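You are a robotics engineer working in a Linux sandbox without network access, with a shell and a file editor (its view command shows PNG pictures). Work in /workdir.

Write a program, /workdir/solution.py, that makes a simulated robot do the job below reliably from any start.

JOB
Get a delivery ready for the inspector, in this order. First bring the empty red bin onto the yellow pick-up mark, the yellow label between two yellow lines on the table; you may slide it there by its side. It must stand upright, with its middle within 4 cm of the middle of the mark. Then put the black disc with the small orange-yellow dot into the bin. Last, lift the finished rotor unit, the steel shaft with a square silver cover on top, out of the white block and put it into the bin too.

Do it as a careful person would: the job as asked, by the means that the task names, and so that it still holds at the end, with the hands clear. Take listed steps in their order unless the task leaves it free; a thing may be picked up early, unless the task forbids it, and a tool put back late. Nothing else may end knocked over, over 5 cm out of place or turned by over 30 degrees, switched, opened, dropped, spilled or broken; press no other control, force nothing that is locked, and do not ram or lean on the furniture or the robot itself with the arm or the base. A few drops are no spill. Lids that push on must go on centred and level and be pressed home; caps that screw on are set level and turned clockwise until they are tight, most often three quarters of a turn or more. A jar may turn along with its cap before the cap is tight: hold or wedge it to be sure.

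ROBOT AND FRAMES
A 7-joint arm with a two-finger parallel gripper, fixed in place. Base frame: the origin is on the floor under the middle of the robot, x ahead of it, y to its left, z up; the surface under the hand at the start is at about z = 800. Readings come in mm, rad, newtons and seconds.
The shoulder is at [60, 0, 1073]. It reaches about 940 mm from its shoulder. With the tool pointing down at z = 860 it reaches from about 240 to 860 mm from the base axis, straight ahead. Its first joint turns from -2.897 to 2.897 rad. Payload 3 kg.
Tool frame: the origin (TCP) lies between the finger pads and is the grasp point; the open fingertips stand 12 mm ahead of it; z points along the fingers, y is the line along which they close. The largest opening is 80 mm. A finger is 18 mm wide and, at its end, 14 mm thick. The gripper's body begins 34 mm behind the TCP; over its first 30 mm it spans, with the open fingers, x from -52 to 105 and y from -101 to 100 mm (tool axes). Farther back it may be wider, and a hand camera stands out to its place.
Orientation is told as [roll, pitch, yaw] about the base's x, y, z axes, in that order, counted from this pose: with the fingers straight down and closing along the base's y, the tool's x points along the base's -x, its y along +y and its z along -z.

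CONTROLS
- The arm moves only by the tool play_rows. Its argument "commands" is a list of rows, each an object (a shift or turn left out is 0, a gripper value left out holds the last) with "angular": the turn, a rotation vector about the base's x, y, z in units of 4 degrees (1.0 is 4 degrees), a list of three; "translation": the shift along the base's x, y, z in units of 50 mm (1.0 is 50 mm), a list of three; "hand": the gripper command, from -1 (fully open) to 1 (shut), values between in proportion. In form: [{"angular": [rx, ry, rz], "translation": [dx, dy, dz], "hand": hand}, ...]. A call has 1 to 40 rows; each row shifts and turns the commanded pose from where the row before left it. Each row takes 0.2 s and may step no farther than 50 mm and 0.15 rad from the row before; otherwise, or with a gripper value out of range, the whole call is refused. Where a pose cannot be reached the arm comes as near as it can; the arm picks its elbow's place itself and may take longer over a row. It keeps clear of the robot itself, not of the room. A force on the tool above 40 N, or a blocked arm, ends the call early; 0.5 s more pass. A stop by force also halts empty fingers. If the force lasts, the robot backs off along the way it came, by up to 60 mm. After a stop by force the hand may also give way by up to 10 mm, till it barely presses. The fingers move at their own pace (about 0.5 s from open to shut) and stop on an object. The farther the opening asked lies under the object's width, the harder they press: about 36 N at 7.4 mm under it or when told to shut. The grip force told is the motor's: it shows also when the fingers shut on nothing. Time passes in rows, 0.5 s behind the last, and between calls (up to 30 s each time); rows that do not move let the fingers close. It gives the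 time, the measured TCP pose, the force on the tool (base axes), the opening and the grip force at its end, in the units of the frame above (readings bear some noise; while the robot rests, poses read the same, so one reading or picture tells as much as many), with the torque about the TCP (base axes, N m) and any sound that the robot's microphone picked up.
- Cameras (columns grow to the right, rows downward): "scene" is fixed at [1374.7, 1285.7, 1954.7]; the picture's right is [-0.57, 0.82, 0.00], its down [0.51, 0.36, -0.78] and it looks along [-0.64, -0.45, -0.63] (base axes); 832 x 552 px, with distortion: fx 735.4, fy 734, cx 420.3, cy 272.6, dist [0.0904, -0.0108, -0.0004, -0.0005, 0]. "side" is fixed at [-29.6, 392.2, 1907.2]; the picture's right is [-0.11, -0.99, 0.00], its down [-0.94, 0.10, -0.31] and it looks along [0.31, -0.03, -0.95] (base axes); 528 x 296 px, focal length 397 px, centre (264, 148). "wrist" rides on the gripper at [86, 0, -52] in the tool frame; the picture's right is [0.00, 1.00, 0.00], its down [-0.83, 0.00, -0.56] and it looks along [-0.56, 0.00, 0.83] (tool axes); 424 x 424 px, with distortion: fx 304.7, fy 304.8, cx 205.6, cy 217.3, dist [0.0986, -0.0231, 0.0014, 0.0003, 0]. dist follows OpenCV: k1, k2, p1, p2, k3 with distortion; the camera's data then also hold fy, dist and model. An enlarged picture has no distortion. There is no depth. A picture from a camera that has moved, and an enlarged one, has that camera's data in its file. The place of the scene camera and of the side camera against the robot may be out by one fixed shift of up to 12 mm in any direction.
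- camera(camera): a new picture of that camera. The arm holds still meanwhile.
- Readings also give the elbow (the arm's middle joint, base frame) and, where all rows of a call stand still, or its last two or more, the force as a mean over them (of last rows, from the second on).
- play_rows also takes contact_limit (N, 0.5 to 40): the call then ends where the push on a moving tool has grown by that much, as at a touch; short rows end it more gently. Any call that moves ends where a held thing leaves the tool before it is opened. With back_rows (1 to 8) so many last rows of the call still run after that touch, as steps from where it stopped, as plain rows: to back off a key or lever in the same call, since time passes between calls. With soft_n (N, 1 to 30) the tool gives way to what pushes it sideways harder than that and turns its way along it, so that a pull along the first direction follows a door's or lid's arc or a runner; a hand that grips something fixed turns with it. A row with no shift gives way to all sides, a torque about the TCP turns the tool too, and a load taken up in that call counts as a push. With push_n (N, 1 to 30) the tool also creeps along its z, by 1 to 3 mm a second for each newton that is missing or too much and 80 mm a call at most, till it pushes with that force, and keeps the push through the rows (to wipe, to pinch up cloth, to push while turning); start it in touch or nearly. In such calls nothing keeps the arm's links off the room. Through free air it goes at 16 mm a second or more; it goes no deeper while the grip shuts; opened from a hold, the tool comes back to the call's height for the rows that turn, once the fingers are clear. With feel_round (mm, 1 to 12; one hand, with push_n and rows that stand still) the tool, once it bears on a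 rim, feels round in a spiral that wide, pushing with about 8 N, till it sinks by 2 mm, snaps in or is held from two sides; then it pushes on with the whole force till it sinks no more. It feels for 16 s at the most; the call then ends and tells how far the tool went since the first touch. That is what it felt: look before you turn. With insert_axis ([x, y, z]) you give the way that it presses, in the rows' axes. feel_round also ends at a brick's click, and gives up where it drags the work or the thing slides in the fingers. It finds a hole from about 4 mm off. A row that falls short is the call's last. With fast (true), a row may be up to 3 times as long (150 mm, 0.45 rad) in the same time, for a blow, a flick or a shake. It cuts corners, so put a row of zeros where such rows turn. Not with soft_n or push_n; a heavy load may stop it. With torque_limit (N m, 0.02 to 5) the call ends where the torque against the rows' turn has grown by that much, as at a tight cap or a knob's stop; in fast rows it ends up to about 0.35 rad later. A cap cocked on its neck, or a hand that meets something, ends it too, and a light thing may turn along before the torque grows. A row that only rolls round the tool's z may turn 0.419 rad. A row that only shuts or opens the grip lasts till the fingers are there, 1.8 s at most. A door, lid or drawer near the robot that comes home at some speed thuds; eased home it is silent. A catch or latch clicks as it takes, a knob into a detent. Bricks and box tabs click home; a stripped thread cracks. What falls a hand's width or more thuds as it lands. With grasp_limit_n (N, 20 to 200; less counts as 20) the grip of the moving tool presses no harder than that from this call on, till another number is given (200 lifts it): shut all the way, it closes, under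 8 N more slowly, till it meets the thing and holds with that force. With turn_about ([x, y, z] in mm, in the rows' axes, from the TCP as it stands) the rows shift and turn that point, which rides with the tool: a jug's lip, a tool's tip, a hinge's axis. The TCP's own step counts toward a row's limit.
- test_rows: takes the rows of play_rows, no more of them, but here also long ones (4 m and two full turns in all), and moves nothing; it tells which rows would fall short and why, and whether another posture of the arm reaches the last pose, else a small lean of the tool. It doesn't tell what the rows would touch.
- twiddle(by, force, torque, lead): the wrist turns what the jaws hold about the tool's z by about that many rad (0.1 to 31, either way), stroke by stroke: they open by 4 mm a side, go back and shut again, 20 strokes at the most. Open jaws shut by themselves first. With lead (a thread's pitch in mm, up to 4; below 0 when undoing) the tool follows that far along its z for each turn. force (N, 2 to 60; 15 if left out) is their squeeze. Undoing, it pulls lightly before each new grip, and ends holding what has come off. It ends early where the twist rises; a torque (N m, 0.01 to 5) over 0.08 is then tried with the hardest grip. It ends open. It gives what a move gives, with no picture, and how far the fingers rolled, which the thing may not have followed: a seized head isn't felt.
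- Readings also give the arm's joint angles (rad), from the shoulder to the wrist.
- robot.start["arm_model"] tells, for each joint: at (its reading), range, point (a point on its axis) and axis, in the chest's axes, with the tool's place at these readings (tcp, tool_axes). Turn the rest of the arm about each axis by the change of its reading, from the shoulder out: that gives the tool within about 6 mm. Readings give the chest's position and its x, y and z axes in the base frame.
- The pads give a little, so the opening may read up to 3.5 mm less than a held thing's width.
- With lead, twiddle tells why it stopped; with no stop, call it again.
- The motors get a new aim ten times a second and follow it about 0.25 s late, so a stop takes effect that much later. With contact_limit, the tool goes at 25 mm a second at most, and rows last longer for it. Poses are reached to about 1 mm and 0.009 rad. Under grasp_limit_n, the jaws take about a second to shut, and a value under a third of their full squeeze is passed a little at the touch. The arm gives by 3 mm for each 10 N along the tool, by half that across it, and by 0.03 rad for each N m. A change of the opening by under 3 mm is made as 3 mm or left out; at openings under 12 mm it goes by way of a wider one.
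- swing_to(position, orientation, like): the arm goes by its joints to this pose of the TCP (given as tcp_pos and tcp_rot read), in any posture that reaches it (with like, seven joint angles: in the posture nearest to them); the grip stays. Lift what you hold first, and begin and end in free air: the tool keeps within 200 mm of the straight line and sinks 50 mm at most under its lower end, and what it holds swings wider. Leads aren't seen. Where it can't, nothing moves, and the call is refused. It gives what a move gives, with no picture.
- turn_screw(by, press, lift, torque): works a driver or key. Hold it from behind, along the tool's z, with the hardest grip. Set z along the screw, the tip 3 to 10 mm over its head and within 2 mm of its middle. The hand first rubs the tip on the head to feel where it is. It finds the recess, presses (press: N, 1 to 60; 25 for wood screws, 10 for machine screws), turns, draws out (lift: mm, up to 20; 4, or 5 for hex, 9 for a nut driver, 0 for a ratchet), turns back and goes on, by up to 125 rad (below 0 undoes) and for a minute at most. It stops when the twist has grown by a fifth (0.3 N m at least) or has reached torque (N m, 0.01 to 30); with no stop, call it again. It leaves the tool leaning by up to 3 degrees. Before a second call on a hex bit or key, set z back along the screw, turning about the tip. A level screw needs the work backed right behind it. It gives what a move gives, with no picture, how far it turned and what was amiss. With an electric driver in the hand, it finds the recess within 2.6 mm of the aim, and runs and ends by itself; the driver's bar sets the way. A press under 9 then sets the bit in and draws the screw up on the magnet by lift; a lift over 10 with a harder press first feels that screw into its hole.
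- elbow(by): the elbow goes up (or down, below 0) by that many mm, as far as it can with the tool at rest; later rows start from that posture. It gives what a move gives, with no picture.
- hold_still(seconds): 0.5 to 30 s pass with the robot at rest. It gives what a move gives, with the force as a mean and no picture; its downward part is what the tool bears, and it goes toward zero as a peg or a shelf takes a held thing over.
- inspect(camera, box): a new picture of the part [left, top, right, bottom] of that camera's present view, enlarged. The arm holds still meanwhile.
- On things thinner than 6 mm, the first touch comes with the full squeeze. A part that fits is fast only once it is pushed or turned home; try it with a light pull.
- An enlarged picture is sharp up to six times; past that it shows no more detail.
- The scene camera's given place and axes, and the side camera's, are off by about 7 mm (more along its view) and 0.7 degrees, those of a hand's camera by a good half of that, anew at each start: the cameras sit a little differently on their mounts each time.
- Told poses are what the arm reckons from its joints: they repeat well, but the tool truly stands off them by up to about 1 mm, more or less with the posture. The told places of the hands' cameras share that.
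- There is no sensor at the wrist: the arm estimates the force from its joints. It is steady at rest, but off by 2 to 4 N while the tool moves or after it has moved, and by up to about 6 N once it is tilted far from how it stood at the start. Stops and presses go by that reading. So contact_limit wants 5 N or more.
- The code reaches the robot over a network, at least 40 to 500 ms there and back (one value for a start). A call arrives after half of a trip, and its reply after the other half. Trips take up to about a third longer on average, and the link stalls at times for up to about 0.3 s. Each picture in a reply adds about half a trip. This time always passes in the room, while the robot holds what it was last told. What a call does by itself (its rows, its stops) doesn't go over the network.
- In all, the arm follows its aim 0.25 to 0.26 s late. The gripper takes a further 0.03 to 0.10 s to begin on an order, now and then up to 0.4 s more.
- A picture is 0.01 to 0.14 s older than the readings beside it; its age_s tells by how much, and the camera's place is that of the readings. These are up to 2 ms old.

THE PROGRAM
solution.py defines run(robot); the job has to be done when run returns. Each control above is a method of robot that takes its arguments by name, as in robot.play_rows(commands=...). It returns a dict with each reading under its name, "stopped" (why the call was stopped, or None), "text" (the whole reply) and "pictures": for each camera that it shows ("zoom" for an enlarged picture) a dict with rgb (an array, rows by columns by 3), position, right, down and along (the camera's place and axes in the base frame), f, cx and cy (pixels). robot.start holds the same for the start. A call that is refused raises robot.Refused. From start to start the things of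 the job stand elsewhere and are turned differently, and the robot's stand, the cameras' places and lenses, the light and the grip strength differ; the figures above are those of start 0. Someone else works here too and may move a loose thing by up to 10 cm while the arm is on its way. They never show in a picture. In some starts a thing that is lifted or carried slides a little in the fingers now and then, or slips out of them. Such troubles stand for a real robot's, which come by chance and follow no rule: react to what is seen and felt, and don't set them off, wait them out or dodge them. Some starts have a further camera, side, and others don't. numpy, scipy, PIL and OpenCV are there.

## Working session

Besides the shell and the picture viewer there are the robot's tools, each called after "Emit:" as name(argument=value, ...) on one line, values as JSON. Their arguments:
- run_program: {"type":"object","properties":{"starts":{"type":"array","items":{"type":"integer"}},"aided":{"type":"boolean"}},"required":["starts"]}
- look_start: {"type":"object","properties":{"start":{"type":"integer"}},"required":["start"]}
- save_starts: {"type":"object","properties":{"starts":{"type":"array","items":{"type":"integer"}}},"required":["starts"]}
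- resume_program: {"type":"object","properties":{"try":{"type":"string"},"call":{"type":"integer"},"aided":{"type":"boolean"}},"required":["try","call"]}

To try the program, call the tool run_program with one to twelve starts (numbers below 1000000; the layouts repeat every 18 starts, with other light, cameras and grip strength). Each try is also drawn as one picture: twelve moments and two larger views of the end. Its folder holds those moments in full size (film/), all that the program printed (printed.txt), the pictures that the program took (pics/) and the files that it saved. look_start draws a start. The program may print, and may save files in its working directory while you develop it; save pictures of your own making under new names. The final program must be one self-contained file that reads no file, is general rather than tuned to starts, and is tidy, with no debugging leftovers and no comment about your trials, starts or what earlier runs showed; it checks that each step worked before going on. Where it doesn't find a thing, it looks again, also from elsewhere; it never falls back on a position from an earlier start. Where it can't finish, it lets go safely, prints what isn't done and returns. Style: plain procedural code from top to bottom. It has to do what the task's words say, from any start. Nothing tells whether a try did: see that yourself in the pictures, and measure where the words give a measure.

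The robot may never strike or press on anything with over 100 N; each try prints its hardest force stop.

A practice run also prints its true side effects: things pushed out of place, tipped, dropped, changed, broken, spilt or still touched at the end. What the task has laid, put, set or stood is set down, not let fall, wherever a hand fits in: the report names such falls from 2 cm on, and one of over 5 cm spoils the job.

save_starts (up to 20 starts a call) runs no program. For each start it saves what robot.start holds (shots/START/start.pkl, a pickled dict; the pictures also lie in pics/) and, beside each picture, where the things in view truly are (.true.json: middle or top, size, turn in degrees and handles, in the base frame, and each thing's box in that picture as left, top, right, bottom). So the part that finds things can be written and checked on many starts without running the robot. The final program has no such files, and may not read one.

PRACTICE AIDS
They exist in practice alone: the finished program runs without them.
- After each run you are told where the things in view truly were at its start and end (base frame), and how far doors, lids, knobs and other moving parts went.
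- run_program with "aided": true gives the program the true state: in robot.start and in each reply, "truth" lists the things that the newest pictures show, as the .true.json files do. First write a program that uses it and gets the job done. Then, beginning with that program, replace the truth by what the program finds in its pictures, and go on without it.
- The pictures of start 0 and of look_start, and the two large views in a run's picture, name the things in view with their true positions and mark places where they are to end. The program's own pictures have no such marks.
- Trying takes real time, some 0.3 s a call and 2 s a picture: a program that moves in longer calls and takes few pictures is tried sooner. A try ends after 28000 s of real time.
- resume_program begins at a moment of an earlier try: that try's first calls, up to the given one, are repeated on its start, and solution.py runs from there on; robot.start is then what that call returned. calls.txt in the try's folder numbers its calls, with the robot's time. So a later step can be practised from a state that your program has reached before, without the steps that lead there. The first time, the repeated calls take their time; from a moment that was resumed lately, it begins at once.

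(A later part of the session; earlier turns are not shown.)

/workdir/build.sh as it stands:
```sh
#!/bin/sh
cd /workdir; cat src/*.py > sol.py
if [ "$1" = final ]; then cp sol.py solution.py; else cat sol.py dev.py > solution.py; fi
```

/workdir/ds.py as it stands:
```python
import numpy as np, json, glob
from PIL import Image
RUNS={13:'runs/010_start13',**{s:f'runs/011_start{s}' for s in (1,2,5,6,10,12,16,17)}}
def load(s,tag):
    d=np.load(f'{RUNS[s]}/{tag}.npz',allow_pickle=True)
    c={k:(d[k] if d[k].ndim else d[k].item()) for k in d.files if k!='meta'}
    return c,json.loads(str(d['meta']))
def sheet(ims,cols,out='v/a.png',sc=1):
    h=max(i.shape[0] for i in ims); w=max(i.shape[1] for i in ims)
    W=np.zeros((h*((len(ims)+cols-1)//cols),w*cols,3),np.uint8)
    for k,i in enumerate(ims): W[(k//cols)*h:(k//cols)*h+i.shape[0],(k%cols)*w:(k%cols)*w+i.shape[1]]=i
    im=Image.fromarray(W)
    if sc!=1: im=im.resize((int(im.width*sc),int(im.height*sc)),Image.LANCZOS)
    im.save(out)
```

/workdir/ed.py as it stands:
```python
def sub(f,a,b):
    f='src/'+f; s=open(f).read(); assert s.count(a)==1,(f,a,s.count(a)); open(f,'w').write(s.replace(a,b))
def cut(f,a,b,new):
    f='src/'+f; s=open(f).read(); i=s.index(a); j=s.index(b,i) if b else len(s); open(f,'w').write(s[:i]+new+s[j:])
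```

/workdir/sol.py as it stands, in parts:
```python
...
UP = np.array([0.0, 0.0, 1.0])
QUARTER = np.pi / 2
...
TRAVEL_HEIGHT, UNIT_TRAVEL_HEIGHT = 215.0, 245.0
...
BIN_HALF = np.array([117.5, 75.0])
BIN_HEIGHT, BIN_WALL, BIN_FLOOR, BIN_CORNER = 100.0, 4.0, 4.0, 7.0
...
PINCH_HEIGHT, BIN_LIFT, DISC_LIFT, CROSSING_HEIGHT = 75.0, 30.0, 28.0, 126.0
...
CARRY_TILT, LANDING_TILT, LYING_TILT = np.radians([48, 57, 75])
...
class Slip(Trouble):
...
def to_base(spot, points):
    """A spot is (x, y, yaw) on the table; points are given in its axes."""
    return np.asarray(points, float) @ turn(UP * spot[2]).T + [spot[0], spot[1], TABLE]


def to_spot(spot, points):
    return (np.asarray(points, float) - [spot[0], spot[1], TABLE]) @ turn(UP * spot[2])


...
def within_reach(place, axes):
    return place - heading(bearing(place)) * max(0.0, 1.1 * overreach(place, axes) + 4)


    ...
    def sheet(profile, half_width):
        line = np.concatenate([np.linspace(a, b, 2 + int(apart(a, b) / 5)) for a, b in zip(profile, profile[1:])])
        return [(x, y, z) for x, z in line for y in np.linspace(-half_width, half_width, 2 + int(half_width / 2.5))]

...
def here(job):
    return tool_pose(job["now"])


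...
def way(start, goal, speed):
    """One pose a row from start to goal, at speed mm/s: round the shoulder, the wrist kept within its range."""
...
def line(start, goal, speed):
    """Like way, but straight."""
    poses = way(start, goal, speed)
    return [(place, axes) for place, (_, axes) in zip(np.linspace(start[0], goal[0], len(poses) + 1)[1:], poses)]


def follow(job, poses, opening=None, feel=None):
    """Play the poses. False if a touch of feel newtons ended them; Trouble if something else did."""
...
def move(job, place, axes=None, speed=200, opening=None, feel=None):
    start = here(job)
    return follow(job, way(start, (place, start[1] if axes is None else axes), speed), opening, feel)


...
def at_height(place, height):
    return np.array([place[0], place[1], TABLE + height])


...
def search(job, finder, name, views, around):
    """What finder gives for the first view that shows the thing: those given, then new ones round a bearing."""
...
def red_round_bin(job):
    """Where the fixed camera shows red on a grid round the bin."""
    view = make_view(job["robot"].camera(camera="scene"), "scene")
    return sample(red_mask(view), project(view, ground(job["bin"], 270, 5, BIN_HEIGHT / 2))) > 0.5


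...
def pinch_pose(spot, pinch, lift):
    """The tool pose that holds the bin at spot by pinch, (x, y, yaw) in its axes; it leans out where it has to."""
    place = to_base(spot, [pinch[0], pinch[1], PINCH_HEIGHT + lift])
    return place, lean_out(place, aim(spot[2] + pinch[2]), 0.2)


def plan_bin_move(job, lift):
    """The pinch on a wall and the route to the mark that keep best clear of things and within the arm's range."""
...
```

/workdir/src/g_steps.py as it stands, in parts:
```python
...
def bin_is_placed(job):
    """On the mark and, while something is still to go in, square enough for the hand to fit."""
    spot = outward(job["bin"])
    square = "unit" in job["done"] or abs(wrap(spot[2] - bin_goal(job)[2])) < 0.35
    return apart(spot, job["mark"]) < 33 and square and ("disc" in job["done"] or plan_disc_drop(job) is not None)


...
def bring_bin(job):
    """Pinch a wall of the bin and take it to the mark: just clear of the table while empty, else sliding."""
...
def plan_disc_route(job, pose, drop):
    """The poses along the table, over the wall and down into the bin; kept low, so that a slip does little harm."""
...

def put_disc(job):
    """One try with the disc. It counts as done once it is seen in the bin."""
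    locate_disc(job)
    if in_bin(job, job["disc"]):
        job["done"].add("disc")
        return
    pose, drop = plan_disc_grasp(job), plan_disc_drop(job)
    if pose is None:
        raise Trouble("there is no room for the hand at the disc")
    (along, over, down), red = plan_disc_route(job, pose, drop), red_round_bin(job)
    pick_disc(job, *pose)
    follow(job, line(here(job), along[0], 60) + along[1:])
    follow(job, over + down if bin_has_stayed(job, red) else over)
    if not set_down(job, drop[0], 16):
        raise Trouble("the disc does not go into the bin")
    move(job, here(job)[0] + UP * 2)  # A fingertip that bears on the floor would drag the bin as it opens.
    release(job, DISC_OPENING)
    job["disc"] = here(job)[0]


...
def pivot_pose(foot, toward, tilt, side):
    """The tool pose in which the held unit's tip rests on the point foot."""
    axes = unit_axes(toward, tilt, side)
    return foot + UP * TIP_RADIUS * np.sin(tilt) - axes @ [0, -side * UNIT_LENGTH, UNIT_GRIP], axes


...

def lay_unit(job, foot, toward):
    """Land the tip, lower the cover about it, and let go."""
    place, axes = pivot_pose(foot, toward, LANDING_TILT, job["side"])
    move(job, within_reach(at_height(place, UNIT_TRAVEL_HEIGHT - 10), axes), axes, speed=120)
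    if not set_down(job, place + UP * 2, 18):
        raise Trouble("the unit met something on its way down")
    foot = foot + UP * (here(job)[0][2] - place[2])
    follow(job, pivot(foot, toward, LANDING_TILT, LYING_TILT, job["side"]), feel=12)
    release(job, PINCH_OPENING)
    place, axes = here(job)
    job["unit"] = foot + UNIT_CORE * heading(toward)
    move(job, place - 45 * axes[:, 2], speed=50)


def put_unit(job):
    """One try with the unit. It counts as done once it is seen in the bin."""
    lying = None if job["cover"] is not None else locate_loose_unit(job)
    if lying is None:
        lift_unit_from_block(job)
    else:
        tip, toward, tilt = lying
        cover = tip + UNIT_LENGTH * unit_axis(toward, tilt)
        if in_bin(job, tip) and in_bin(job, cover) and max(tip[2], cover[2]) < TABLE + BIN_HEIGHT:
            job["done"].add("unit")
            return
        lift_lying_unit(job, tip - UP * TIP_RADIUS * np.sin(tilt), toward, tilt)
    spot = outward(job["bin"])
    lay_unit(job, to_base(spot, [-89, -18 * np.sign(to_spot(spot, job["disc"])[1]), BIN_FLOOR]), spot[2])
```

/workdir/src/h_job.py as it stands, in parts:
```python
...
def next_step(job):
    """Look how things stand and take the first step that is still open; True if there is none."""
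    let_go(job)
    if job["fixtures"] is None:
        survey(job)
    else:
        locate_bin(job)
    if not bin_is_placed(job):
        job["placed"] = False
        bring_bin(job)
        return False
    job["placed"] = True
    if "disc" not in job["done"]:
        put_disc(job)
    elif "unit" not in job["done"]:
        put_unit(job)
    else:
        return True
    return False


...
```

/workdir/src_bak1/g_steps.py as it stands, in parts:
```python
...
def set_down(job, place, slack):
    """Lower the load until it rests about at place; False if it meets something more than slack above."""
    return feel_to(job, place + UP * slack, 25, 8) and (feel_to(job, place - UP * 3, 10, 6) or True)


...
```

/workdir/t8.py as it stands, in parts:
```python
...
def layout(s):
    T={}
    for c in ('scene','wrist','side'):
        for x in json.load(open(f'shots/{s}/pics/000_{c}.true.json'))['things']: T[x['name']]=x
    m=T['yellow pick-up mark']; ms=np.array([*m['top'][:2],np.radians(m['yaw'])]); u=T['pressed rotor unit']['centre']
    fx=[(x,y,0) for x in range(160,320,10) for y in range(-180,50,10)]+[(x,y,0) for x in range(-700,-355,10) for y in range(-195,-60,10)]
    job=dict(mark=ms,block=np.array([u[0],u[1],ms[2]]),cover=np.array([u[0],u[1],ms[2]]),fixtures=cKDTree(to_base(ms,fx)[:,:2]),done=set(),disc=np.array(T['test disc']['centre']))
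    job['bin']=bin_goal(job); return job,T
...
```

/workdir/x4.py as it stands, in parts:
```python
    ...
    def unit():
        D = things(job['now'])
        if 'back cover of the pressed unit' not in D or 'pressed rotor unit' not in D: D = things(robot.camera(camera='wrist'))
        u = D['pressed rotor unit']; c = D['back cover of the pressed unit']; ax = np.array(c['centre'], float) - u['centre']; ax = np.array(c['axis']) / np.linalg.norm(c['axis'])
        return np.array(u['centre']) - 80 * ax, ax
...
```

View /workdir/runs/034_start94/film.png

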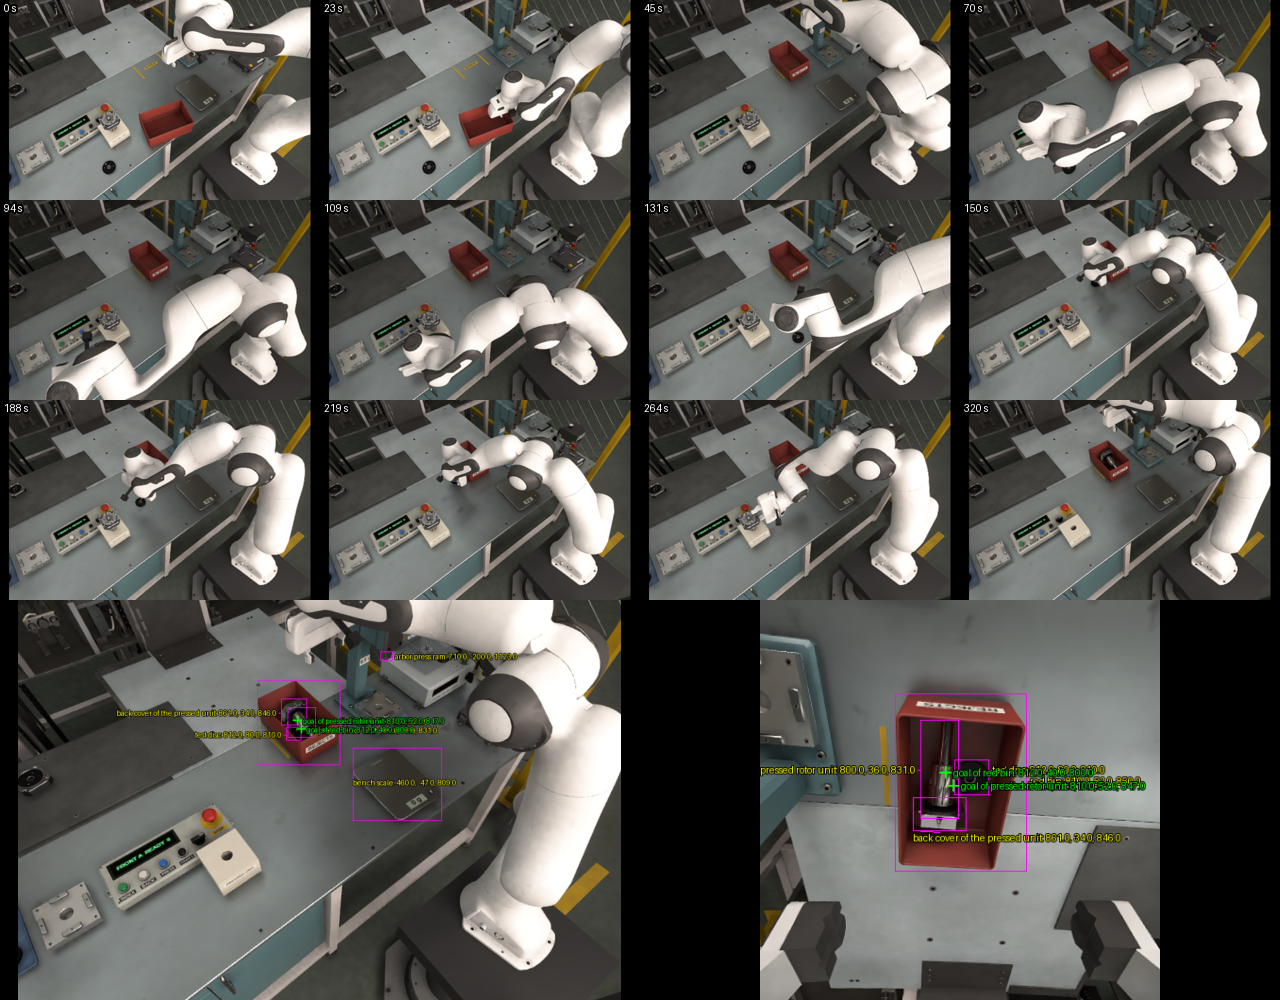

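```bash
cd /workdir && python - <<'E'
from PIL import Image, ImageDraw
import glob
W=Image.new('RGB',(6*260,2*300))
for k,s in enumerate(range(84,96)):
    f=sorted(glob.glob(f'runs/034_start{s}/pics/*wrist.png'))[-1]
    i=Image.open(f).convert('RGB').crop((70,40,350,360)).resize((260,300)); ImageDraw.Draw(i).text((4,4),str(s),fill='yellow'); W.paste(i,((k%6)*260,(k//6)*300))
W.save('v/ends.png')
fs=sorted(glob.glob('runs/034_start94/film/*.png')); print(Image.open(fs[0]).size)
W=Image.new('RGB',(4*380,330))
for k,n in enumerate((0,1,2,11)):
    i=Image.open(fs[n]).convert('RGB'); w,h=i.size; W.paste(i.crop((int(.4*w),int(.2*h),int(.8*w),int(.72*h))).resize((380,330)),(k*380,0))
W.save('v/sc.png')
E
```

```text
(640, 400)
```

View /workdir/v/ends.png

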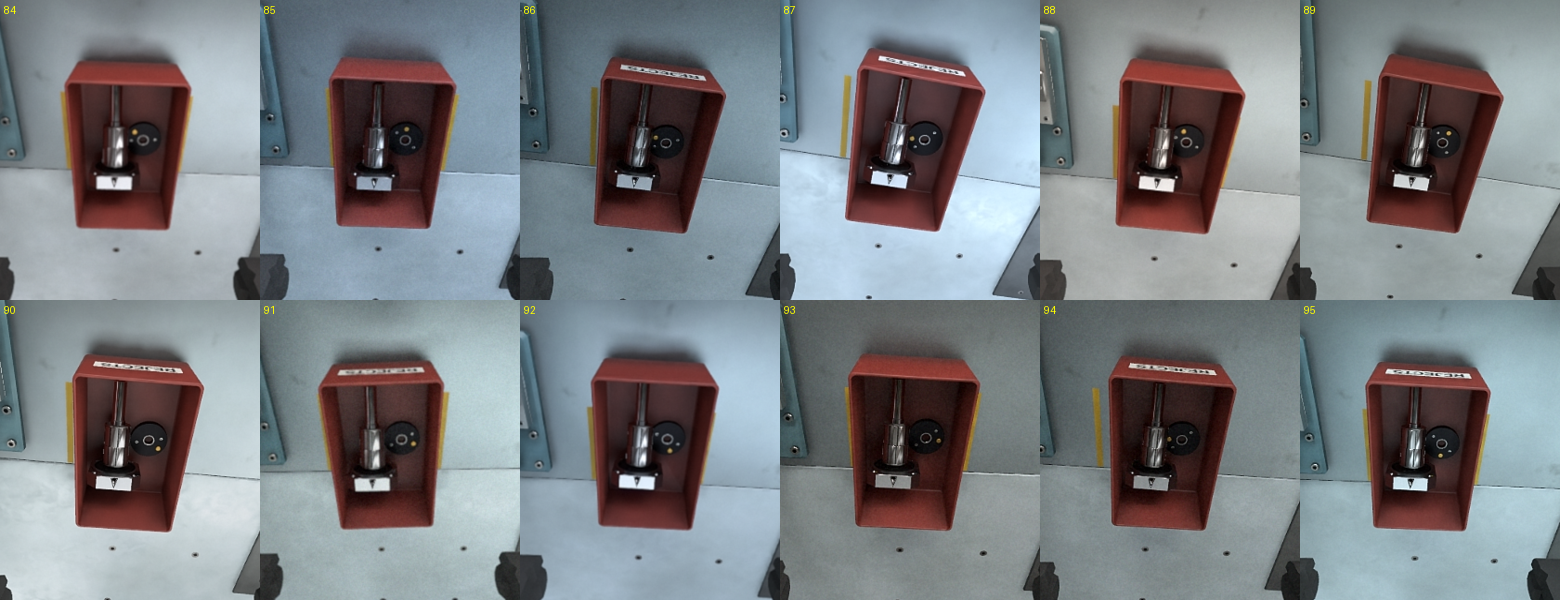

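View /workdir/v/sc.png

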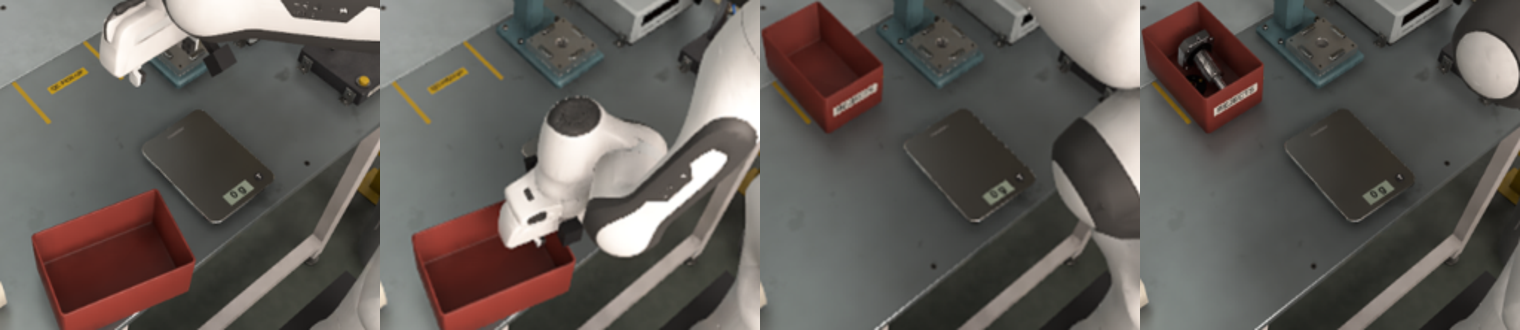

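```bash
cd /workdir && python - <<'E'
import cv2, glob, numpy as np
fs=sorted(glob.glob('runs/034_start94/film/*.png'))
L=lambda f:cv2.cvtColor(cv2.imread(f),cv2.COLOR_BGR2GRAY).astype(np.float32)
a=L(fs[0]); h,w=a.shape
def crop(i): return cv2.resize(i[int(.36*h):int(.57*h),int(.54*w):int(.70*w)],None,fx=4,fy=4,interpolation=cv2.INTER_CUBIC)
out=[]
for n in (2,3,11):
    out.append(np.clip(128+3*(crop(L(fs[n]))-crop(a)),0,255))
out.append(np.clip(128+3*(crop(L(fs[11]))-crop(L(fs[2]))),0,255))
cv2.imwrite('v/sc2.png',np.hstack(out))
E
head -24 runs/034_start94/calls.txt | tr '\n' ';'; grep -rh "bench scale" runs/0{29,30,32}_*/log.txt | awk '{print $4,$5,$6,$7}' | sort | uniq -c | head -40
```

```text
1 2.0 s play_rows;2 2.4 s camera;3 4.6 s play_rows;4 5.1 s camera;5 12.0 s play_rows;6 12.5 s camera;7 17.9 s play_rows;8 18.3 s camera;9 20.2 s play_rows;10 23.3 s play_rows;11 24.7 s play_rows;12 26.4 s play_rows;13 32.6 s play_rows;14 34.0 s play_rows;15 36.5 s play_rows;16 37.9 s play_rows;17 39.4 s play_rows;18 42.8 s play_rows;19 44.6 s play_rows;20 49.7 s swing_to;21 51.6 s play_rows;22 52.0 s camera;23 58.6 s play_rows;24 60.8 s swing_to;      1 [368.0, 354.0, 809.0] -45.0
      1 [382.0, 198.0, 809.0] -45.0
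      1 [427.0, 224.0, 809.0] -45.0
      2 [433.0, 288.0, 809.0] -45.0
      1 [460.0, -43.0, 809.0] -90.0
      1 [460.0, -91.0, 809.0] -90.0
      1 [460.0, 261.0, 809.0] -45.0
      1 [518.0, 165.0, 809.0] -45.0
      1 [523.0, 127.0, 809.0] -45.0
      1 [534.0, 187.0, 809.0] -45.0
      1 [585.0, 136.0, 809.0] -45.0[ WARN:0@0.082] global loadsave.cpp:1063 imwrite_ Unsupported depth image for selected encoder is fallbacked to CV_8U.
```

View /workdir/v/sc2.png

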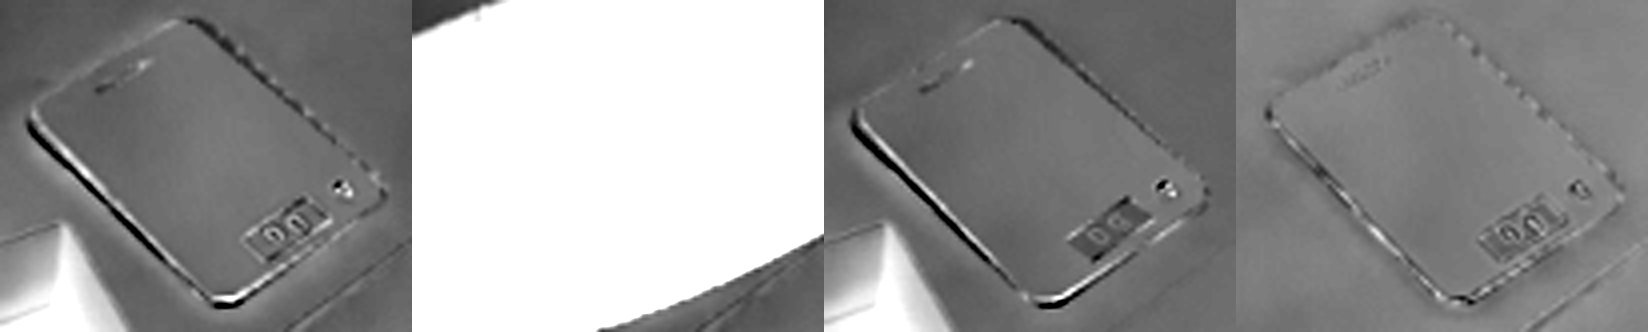

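```bash
cd /workdir && cat > solution.py <<'E'
def run(robot):
    r = robot.start
    print({k: r.get(k) for k in ('clock', 'tcp_pos', 'tcp_rot', 'wrist_force', 'ft_torque', 'finger_gap', 'finger_force')})
    r = robot.camera(camera='scene')
    tr = r.get('truth'); tr = tr['things'] if isinstance(tr, dict) else tr
    for t in tr:
        if t['name'] in ('red bin', 'bench scale'): print(t)
E
```

```text
(no output)
```

Emit:
resume_program(try="034_start94", call=13, aided=true)

```text
start 94: the program ran to its end; ended at 33 s after 1 calls; force stops 0; side effects: red bin is still touched; picture: runs/035_start94/film.png
truly, at the start (base frame, mm): red bin middle [396.0, 246.0, 850.0], turned -15.0 degrees; yellow pick-up mark top [812.0, 40.0, 800.0], turned -90.0 degrees; test disc middle [396.0, 580.0, 806.0], turned 13.0 degrees; pressed rotor unit middle [527.0, 472.0, 886.0], turned -90.0 degrees; bench scale middle [460.0, -43.0, 809.0], turned -90.0 degrees; arbor press ram middle [710.0, -200.0, 1123.0], slid to 0.0 (shut 0.0, open 39.0); back cover of the pressed unit middle [527.0, 472.0, 949.0], turned to 0.0 degrees (shut 0.0, open 360.0); bench scale tare button middle [374.0, -98.0, 819.0], slid to -0.0 (shut 0.0, open 2.0)
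truly, at the end (base frame, mm): red bin middle [810.0, 53.0, 850.0], turned -91.0 degrees; yellow pick-up mark top [812.0, 40.0, 800.0], turned -90.0 degrees; test disc middle [396.0, 580.0, 806.0], turned 13.0 degrees; pressed rotor unit middle [527.0, 472.0, 886.0], turned -90.0 degrees; bench scale middle [460.0, -47.0, 809.0], turned -93.0 degrees; arbor press ram middle [710.0, -200.0, 1123.0], slid to 0.0 (shut 0.0, open 39.0); red emergency stop middle [665.0, 445.0, 858.0], slid to 0.0 (shut 0.0, open 8.0); arbor press lever middle [716.0, -245.0, 1228.0], turned to -0.0 degrees (shut 0.0, open 90.0)
truly, parts that move: arbor press ram slides from 0 (shut) to 39 (open) mm: 0 at the start, 0 to 0 on the way, 0 at the end; back cover of the pressed unit turns from 0 (shut) to 360 (open) degrees: 0 at the start, 0 to 0 on the way, 0 at the end; bench scale tare button slides from 0 (shut) to 2 (open) mm: -0 at the start, -0 to -0 on the way, -0 at the end; red emergency stop slides from 0 (shut) to 8 (open) mm: 0 at the start, 0 to 0 on the way, 0 at the end; arbor press lever turns from 0 (shut) to 90 (open) degrees: -0 at the start, -0 to -0 on the way, -0 at the end
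{'clock': 32.6, 'tcp_pos': [694.9, 42.2, 906.5], 'tcp_rot': [-0.003, 0.001, 1.555], 'wrist_force': [-2.2, -2.3, 2.5], 'ft_torque': [0.26, -0.2, 0.44], 'finger_gap': 3.8, 'finger_force': 26.7}
{'name': 'red bin', 'centre': [810.0, 53.0, 850.0], 'size': [150.0, 235.0, 100.0], 'yaw': -91.0, 'tilt': 0, 'foot_top_z': [800.0, 900.0]}
{'name': 'bench scale', 'centre': [460.0, -47.0, 809.0], 'size': [170.0, 220.0, 18.0], 'yaw': -93.0, 'tilt': 0, 'foot_top_z': [800.0, 818.0]}
```

```bash
cd /workdir && ./build.sh final && cmp solution.py final_034.py && cat t16.py; cat ds2.py; cat pv.py; ls shots | tr '\n' ' '; ls shots/0 shots/0/* | head -20
```

```text
from t8 import *
ims=[]
for s in range(18):
    job,T=layout(s); ms=job['mark']; im=np.full((230,290,3),255,np.uint8)
    P=lambda p:tuple(int(v) for v in (to_spot(ms,at_height(p,0))[:2]*[1,-1]+[520,160])/3.1)
    box=lambda sp,a,b,c:cv2.polylines(im,[np.array([P(q) for q in to_base(sp,[(a,b,0),(-a,b,0),(-a,-b,0),(a,-b,0)])])],True,c,1)
    b=T['red bin']; job['bin']=np.array([*b['centre'][:2],np.radians(b['yaw'])+QUARTER]); box(job['block'],55,55,(0,0,0))
    for q in job['fixtures'].data[::3]: cv2.circle(im,P(q),1,(0,150,150),-1)
    pinch,spots,room=plan_bin_move(job,26)
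    for sp in spots[::3]: box(sp,*BIN_HALF,(255,170,170)); cv2.circle(im,P(pinch_pose(sp,pinch,26)[0]),2,(0,0,255),-1)
    box(spots[0],*BIN_HALF,(255,0,0)); cv2.circle(im,P(job['disc']),9,(0,0,0),1)
    sc=to_base(ms,to_spot(ms,at_height(job['block'],0))+[515,-67,0]); box((sc[0],sc[1],ms[2]),80,100,(0,160,0))
    if 'bench scale' in T and s<3: print(T['bench scale'],sc)
    cv2.putText(im,f"{s} n{len(spots)} room{room:.0f}",(2,12),0,0.42,(0,0,0),1); ims.append(im)
sheet(ims,6)
from ds import *
import sol, time, cv2
from sol import *
def V(s,t):
    c,m=load(s,t)
    return make_view({'pictures':{'wrist':c},'tcp_pos':m['tcp'],'tcp_rot':m['rot'],'finger_gap':80},'wrist'),m['truth']
def tbin(T): b=T['red bin']; return np.array([*b['centre'][:2],np.radians(b['yaw']+90)])
def err(a,b,per=np.pi): return None if a is None else np.round([a[0]-b[0],a[1]-b[1],np.degrees(wrap(a[2]-b[2],-per/2,per))],1).tolist()
# views from the pics folder of any run
from ds2 import *
import glob
CAM=np.array([[0,1,0],[-np.cos(CAMERA_TILT),0,-np.sin(CAMERA_TILT)],[-np.sin(CAMERA_TILT),0,np.cos(CAMERA_TILT)]]).T
def pv(run,n,gap=80):
    f=glob.glob(f'runs/{run}')[0]+f'/pics/{n:03d}_wrist'; j=json.load(open(f+'.json')); j['rgb']=cv2.imread(f+'.png')[...,::-1]
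    A=np.array([j['right'],j['down'],j['along']]).T@CAM.T; A=Rotation.from_matrix(A).as_matrix()
    return make_view(dict(pictures={'wrist':j},tcp_pos=np.array(j['position'])-A@CAMERA_PLACE,tcp_rot=Rotation.from_matrix(A@TOOL_DOWN).as_euler('xyz'),finger_gap=gap),'wrist')
def nums(run): return [int(f.split('/')[-1][:3]) for f in sorted(glob.glob(f'runs/{run}/pics/*wrist.png'))]
0 1 10 11 12 13 14 15 16 17 2 3 4 5 6 7 8 9 shots/0/start.pkl

shots/0:
pics
start.pkl

shots/0/pics:
000_scene.json
000_scene.png
000_scene.true.json
000_side.json
000_side.png
000_side.true.json
000_wrist.json
000_wrist.png
000_wrist.true.json
```

```bash
cd /workdir && cat t8.py | head -30; cat > t17.py <<'E'
from t8 import *
ims=[]
for s in range(18):
    job,T=layout(s); ms=job['mark']; im=np.full((230,290,3),255,np.uint8)
    P=lambda p:tuple(int(v) for v in (to_spot(ms,at_height(p,0))[:2]*[1,-1]+[520,160])/3.1)
    box=lambda sp,a,b,c:cv2.polylines(im,[np.array([P(q) for q in to_base(sp,[(a,b,0),(-a,b,0),(-a,-b,0),(a,-b,0)])])],True,c,1)
    b=T['red bin']; job['bin']=np.array([*b['centre'][:2],np.radians(b['yaw'])+QUARTER]); box(job['block'],55,55,(0,0,0))
    for q in job['fixtures'].data[::3]: cv2.circle(im,P(q),1,(0,150,150),-1)
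    pinch,spots,room=plan_bin_move(job,BIN_LIFT)
    for sp in spots[::3]: box(sp,*BIN_HALF,(255,170,170)); cv2.circle(im,P(pinch_pose(sp,pinch,26)[0]),2,(0,0,255),-1)
    box(spots[0],*BIN_HALF,(255,0,0)); cv2.circle(im,P(job['disc']),9,(0,0,0),1)
    sc=T['bench scale']['centre'] if 'bench scale' in T else to_base(ms,to_spot(ms,at_height(job['block'],0))+[515,-67,0]); sc=(sc[0],sc[1],ms[2]); box(sc,85,110,(0,160,0))
    ring=[(x*BIN_HALF[0],y*BIN_HALF[1],0) for x in np.linspace(-1,1,25) for y in np.linspace(-1,1,17)]
    loc=to_spot(sc,np.array([to_base(sp,ring) for sp in spots])); pen=-(np.maximum(np.abs(loc[...,0])-85,np.abs(loc[...,1])-110)).min()
    print(s,'bench scale' in T,np.round(to_spot(ms,at_height(sc,0))[:2]),'penetration',round(pen),'pinch',np.round(pinch,1))
    cv2.putText(im,f"{s} n{len(spots)} room{room:.0f} pen{pen:.0f}",(2,12),0,0.42,(0,0,0),1); ims.append(im)
sheet(ims,6)
E
time python t17.py
```

```text
from ds2 import *
import pickle
# routes and disc-grasp feasibility maps
def layout(s):
    T={}
    for c in ('scene','wrist','side'):
        for x in json.load(open(f'shots/{s}/pics/000_{c}.true.json'))['things']: T[x['name']]=x
    m=T['yellow pick-up mark']; ms=np.array([*m['top'][:2],np.radians(m['yaw'])]); u=T['pressed rotor unit']['centre']
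    fx=[(x,y,0) for x in range(160,320,10) for y in range(-180,50,10)]+[(x,y,0) for x in range(-700,-355,10) for y in range(-195,-60,10)]
    job=dict(mark=ms,block=np.array([u[0],u[1],ms[2]]),cover=np.array([u[0],u[1],ms[2]]),fixtures=cKDTree(to_base(ms,fx)[:,:2]),done=set(),disc=np.array(T['test disc']['centre']))
    job['bin']=bin_goal(job); return job,T
if __name__=='__main__':
  ims=[]
  for s in (5,6,11,13,15,2):
    job,T=layout(s); ms=job['mark']; im=np.full((250,300,3),255,np.uint8)
    P=lambda p:tuple(int(v) for v in (to_spot(ms,at_height(p,0))[:2]*[1,-1]+[650,170])/2.8)
    box=lambda sp,a,b,c:cv2.polylines(im,[np.array([P(q) for q in to_base(sp,[(a,b,0),(-a,b,0),(-a,-b,0),(a,-b,0)])])],True,c,1)
    box(job['bin'],*BIN_HALF,(255,0,0)); box(job['block'],55,55,(0,0,0))
    for q in job['fixtures'].data[::3]: cv2.circle(im,P(q),1,(0,150,150),-1)
    d=plan_disc_drop(job); g=plan_disc_grasp(job,0); be=to_base(job['bin'],[-22,130,215]); st=at_height(job['disc'],215)
    cs=plan_disc_route(job,st,be); cs=[st,*np.atleast_2d(cs),be]; L=aim(0.)
    for a,b in zip(cs,cs[1:]):
        for p,_ in way((a,L),(b,L),60): cv2.circle(im,P(p),1,(0,0,255),-1)
    cv2.circle(im,P(job['disc']),10,(0,0,0),1); ang=lambda a:round(np.degrees(np.arccos(min(1,-a[2,2]))))
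    if s in (11,13):
      for x in range(-200,60,14):
        for y in range(-110,50,14):
            p=to_base(ms,[x,y,6]); j=dict(job,disc=p)
            if clearance(j,p[None],bin_walls(job['bin']))<29: continue
            q=plan_disc_grasp(j,4 if in_bin(j,p) else 0)
0 True [ 184. -352.] penetration -82 pinch [-115.5    0.     1.6]
1 True [  81. -352.] penetration -36 pinch [-115.5    0.     1.6]
2 False [ 131. -352.] penetration -14 pinch [115.5   0.    1.6]
3 True [ 270. -352.] penetration -37 pinch [115.5   0.   -1.6]
4 False [  83. -352.] penetration 10 pinch [-115.5    0.     1.6]
5 True [ 307. -352.] penetration -49 pinch [-115.5    0.    -1.6]
6 False [ 285. -352.] penetration -92 pinch [-115.5    0.     1.6]
7 False [ 143. -353.] penetration 10 pinch [-115.5    0.     1.6]
8 False [ 170. -351.] penetration -56 pinch [115.5   0.   -1.6]
9 False [ 241. -380.] penetration -42 pinch [115.5   0.    1.6]
10 False [ 144. -352.] penetration 2 pinch [-115.5    0.     1.6]
11 False [ 100. -352.] penetration -46 pinch [115.5   0.   -1.6]
12 True [ 159. -351.] penetration -78 pinch [115.5   0.   -1.6]
13 True [ 113. -352.] penetration -99 pinch [-115.5    0.     1.6]
14 True [ 274. -352.] penetration -65 pinch [115.5   0.   -1.6]
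15 True [ 319. -353.] penetration -22 pinch [-115.5    0.     1.6]
16 False [ 173. -352.] penetration -62 pinch [115.5   0.   -1.6]
17 True [ 240. -296.] penetration -19 pinch [115.5   0.   -1.6]
real	0m4.487s
user	0m4.238s
sys	0m0.183s
```

```bash
cd /workdir && grep -n "def sheet" -A8 ds.py
```

```text
8:def sheet(ims,cols,out='v/a.png',sc=1):
9-    h=max(i.shape[0] for i in ims); w=max(i.shape[1] for i in ims)
10-    W=np.zeros((h*((len(ims)+cols-1)//cols),w*cols,3),np.uint8)
11-    for k,i in enumerate(ims): W[(k//cols)*h:(k//cols)*h+i.shape[0],(k%cols)*w:(k%cols)*w+i.shape[1]]=i
12-    im=Image.fromarray(W)
13-    if sc!=1: im=im.resize((int(im.width*sc),int(im.height*sc)),Image.LANCZOS)
14-    im.save(out)
```

View /workdir/v/a.png

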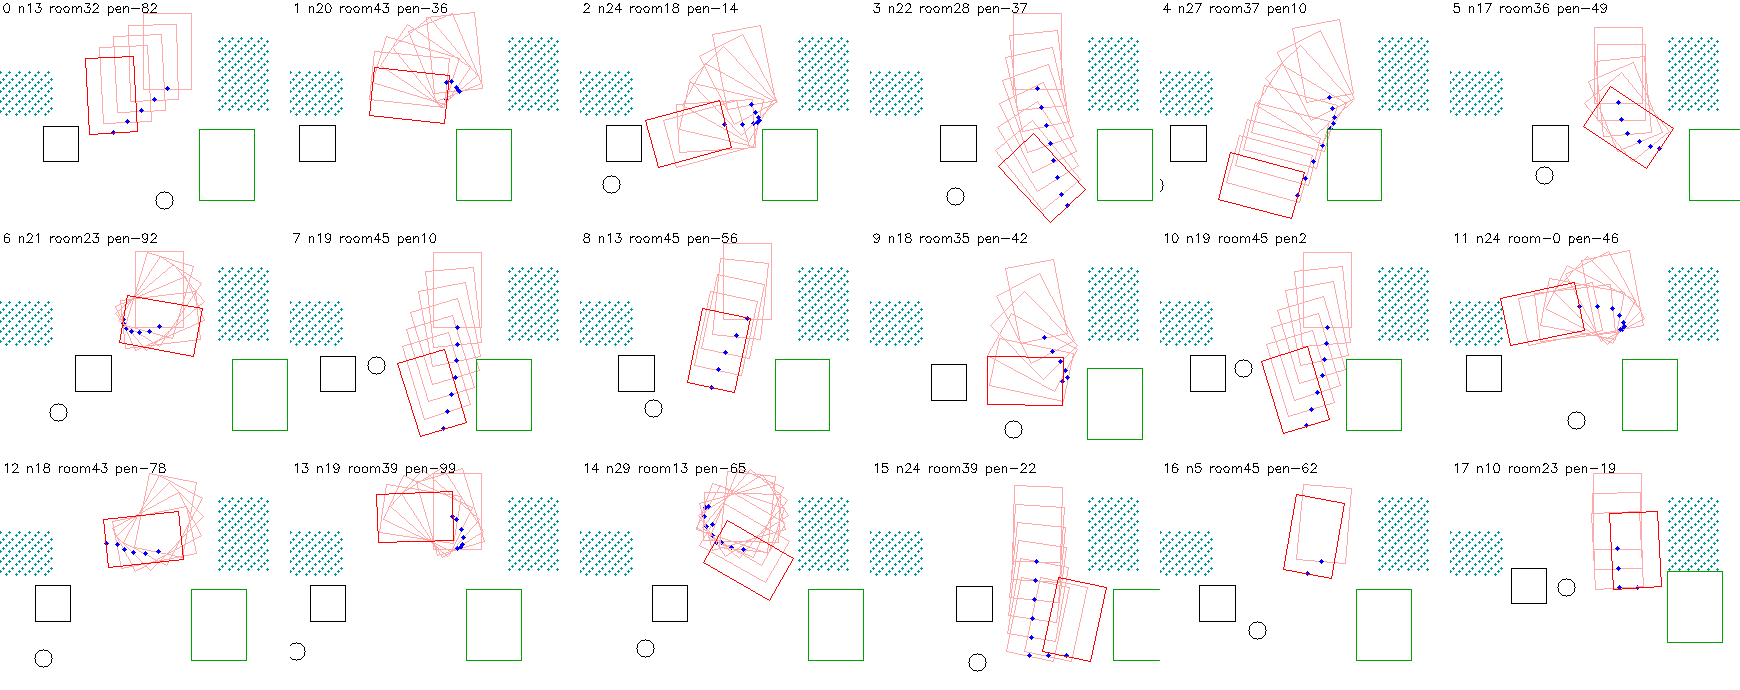

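```bash
cd /workdir && python - <<'E'
import glob,re
for f in sorted(glob.glob('runs/02[89]_*/log.txt')+glob.glob('runs/03[023]_*/log.txt')):
    L=open(f).read().splitlines(); z=None; out=[]; 
    for i,l in enumerate(L):
        if 'bring_bin>grasp' in l:
            g=re.search(r'g([\d.]+)/(\d+)',l).group(2); seq=[]; z=(850,0)
            for m in L[i+1:i+14]:
                if 'release' in m or 'Lbin' in m or 'locate' in m: break
                if 'TRUE red bin' in m:
                    a=re.findall(r'-?[\d.]+',m); z=(round(float(a[2])),a[4]); 
                    if seq: seq[-1][1]=z
                elif not m.startswith(' '): seq.append([re.search(r'p\[.*?, (\d+)\]',m).group(1),z,re.search(r'F\[.*?, (-?[\d.]+)\]',m).group(1)])
            out.append(f"g{g} "+' '.join(f"{a}:{b[0]}/{b[1]}({c})" for a,b,c in seq[:2]))
    print(f[5:-8],' | '.join(out))
E
```

```text
028_start18 g45 900:875/0(-2.5) 901:876/0(-1.8)
028_start19 g40 901:876/0(-3.2) 900:875/1(-3.0)
028_start20 g31  | g39 901:876/0(-2.3) 901:876/0(-1.7)
028_start21 g29 901:874/1(-3.4) 900:876/1(-3.3)
028_start22 g21 900:873/1(-4.1) 901:873/1(-3.8)
028_start23 g38 900:875/1(-4.3) 901:877/1(-3.3)
029_start25 g27 901:874/1(-2.6) 901:875/0(-3.7)
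029_start26 g28  | g39 902:850/0(-1.4) 902:850/0(4.0)
029_start28 g33 901:876/1(-4.5) 901:877/0(-3.0)
029_start32 g45 900:873/1(-3.4) 902:876/0(-3.6)
029_start35 g31 901:875/1(-2.1) 901:875/0(-1.4)
029_start38 g40 901:876/0(-2.5) 901:875/0(-1.8)
030_start24 g31  | g40 901:875/0(-4.8) 900:876/1(-4.5)
030_start25 g27 900:873/1(-2.7) 902:876/0(-3.6)
030_start27 g24 901:874/1(-3.6) 901:875/1(-3.8)
030_start29 g30 900:874/1(-4.6) 902:877/0(-5.2)
030_start30 g44 901:876/0(-2.7) 901:876/1(-2.7)
030_start31 g43 901:874/1(-2.8) 901:874/0(-3.3)
030_start33 g37 901:874/1(-4.5) 902:850/0(1.1)
030_start34 g28 901:876/1(-4.0) 901:877/0(-3.3)
030_start36 g38 901:876/1(-2.5) 901:877/0(-3.8)
030_start37 g39 901:875/1(-4.0) 901:876/0(-3.4)
030_start39 g23 901:875/1(-2.8) 900:875/1(-2.6)
030_start41 g24 901:874/1(-4.6) 903:850/0(3.2)
032_start54 g34 909:883/1(-3.7) 908:884/0(-0.2)
032_start55 g23 909:883/1(-5.4) 909:884/1(-4.7)
032_start56 g27  | g39 909:882/1(-4.9) 908:883/0(-2.2)
032_start57 g36 909:884/1(-4.7) 909:885/0(-3.2)
032_start58 g32 910:883/1(-3.4) 909:884/0(-4.1)
032_start59 g34 909:884/0(-4.7) 909:884/1(-4.5)
032_start60 g42 909:883/1(-4.1) 908:883/1(-4.3)
032_start61 g42 909:882/1(-6.6) 909:884/0(-4.6)
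032_start62 g24 909:882/1(-1.7) 909:884/0(-1.8)
032_start63 g30 908:882/0(-2.6) 909:883/0(-2.3)
032_start64 g26  | g34 908:881/1(-3.6) 909:882/0(-3.8)
032_start65 g23 908:882/1(-3.4) 909:883/1(-0.7) | g23 908:866/8(-4.3) 909:867/8(-3.7)
033_start66 g26 905:880/0(-2.8) 906:850/0(2.6)
033_start67 g34 905:879/1(-3.7) 905:879/0(-0.5)
033_start70 g29 905:879/1(-3.6) 905:880/0(-2.8)
033_start74 g27 905:880/0(-2.4) 905:880/1(-2.8)
033_start77 g26  | g34 904:880/0(-3.6) 905:880/0(-2.3)
033_start83 g25 904:878/1(-3.6) 906:880/0(-3.4) | g25 904:850/0(-2.3) 905:851/0(-1.8)
```

```bash
cd /workdir; python - <<'E'
from PIL import Image, ImageDraw
import glob
W=Image.new('RGB',(6*288,3*180))
for k,s in enumerate(list(range(84,96))+list(range(42,48))):
    f=sorted(glob.glob(f'runs/03[14]_start{s}/film/*.png'))[-1]
    i=Image.open(f).convert('RGB').resize((288,180),Image.LANCZOS); ImageDraw.Draw(i).text((4,4),str(s),fill='yellow'); W.paste(i,((k%6)*288,(k//6)*180))
W.save('v/ends.png')
E
```

```text
(no output)
```

View /workdir/v/ends.png

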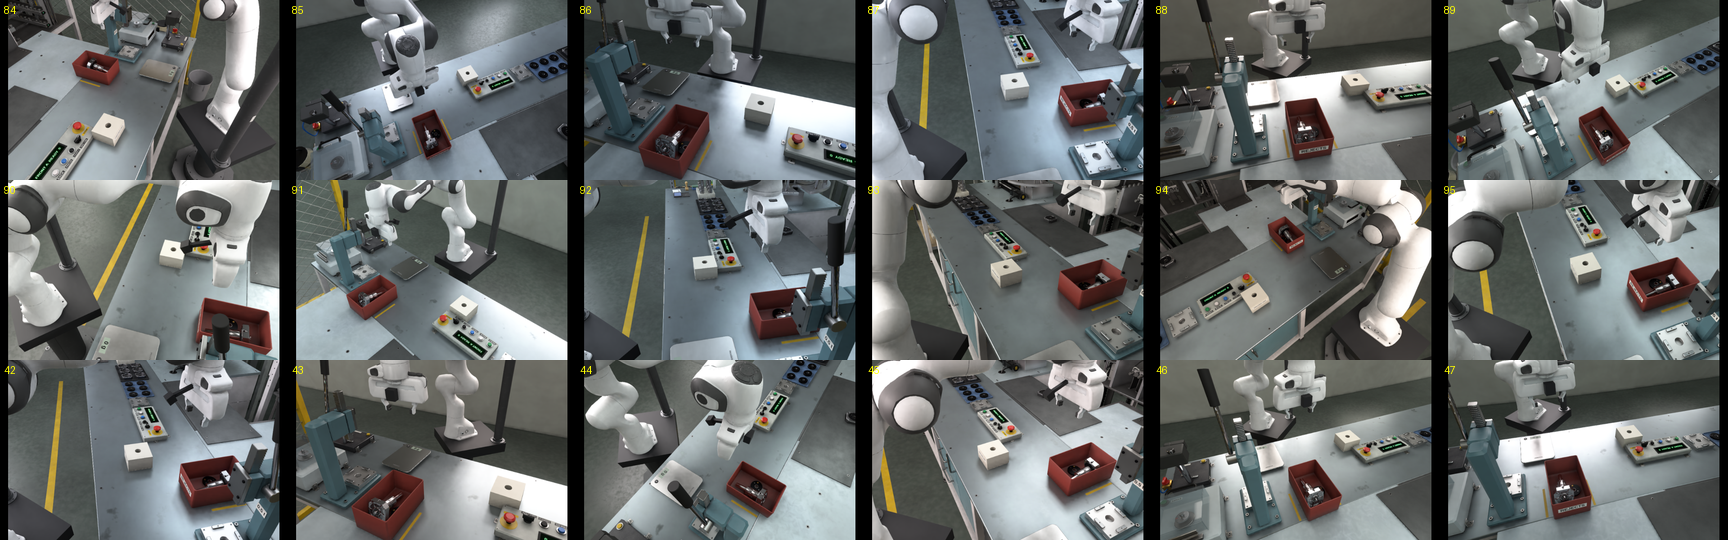

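```bash
cd /workdir && python - <<'E'
from ed import *
sub('h_job.py','''    if not bin_is_placed(job):
        job["placed"] = False
        bring_bin(job)
        return False
    job["placed"] = True
    if "disc" not in job["done"]:
        put_disc(job)
    elif "unit" not in job["done"]:
        put_unit(job)
''','''    job["placed"] = bin_is_placed(job)
    if not job["placed"]:
        bring_bin(job)
    elif "disc" not in job["done"]:
        put_disc(job, red_round_bin(job))
    elif "unit" not in job["done"]:
        put_unit(job, red_round_bin(job))
''')
sub('g_steps.py','''def put_disc(job):
    """One try with the disc. It counts as done once it is seen in the bin."""''','''def put_disc(job, red):
    """One try with the disc; red is where the fixed camera showed the bin. It counts as done once it is seen in the bin."""''')
sub('g_steps.py','''    (along, over, down), red = plan_disc_route(job, pose, drop), red_round_bin(job)
''','''    along, over, down = plan_disc_route(job, pose, drop)
''')
sub('g_steps.py','''def put_unit(job):
    """One try with the unit. It counts as done once it is seen in the bin."""''','''def put_unit(job, red):
    """One try with the unit; red is where the fixed camera showed the bin. It counts as done once it is seen in the bin."""''')
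sub('g_steps.py','''def lay_unit(job, foot, toward):
    """Land the tip, lower the cover about it, and let go."""
    place, axes = pivot_pose(foot, toward, LANDING_TILT, job["side"])
    move(job, within_reach(at_height(place, UNIT_TRAVEL_HEIGHT - 10), axes), axes, speed=120)
    if not set_down(job, place + UP * 2, 18):
''','''def lay_unit(job, foot, toward, way_is_clear=False):
    """Land the tip, lower the cover about it, and let go. Unless the way is known to be clear, feel it all the way down."""
    place, axes = pivot_pose(foot, toward, LANDING_TILT, job["side"])
    top = within_reach(at_height(place, UNIT_TRAVEL_HEIGHT - 10), axes), axes
    follow(job, way(here(job), top, 120) + (line(top, (place + UP * 17, axes), 90) if way_is_clear else []))
    if not set_down(job, place + UP * 2, 14):
''')
sub('g_steps.py','''    lay_unit(job, to_base(spot, [-89, -18 * np.sign(to_spot(spot, job["disc"])[1]), BIN_FLOOR]), spot[2])
''','''    foot = to_base(spot, [-89, -18 * np.sign(to_spot(spot, job["disc"])[1]), BIN_FLOOR])
    lay_unit(job, foot, spot[2], bin_has_stayed(job, red))
''')
E
./build.sh && cat >> solution.py <<'E'


def bin_has_stayed(job, red_before):
    now = red_round_bin(job); fresh = now & ~ndimage.binary_dilation(red_before)
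    print('red', job['load'], red_before.sum(), now.sum(), ndimage.binary_opening(fresh).sum())
    return red_before.sum() > 900 and ndimage.binary_opening(fresh).sum() < 40
E
python -c "import solution"
```

```text
(no output)
```

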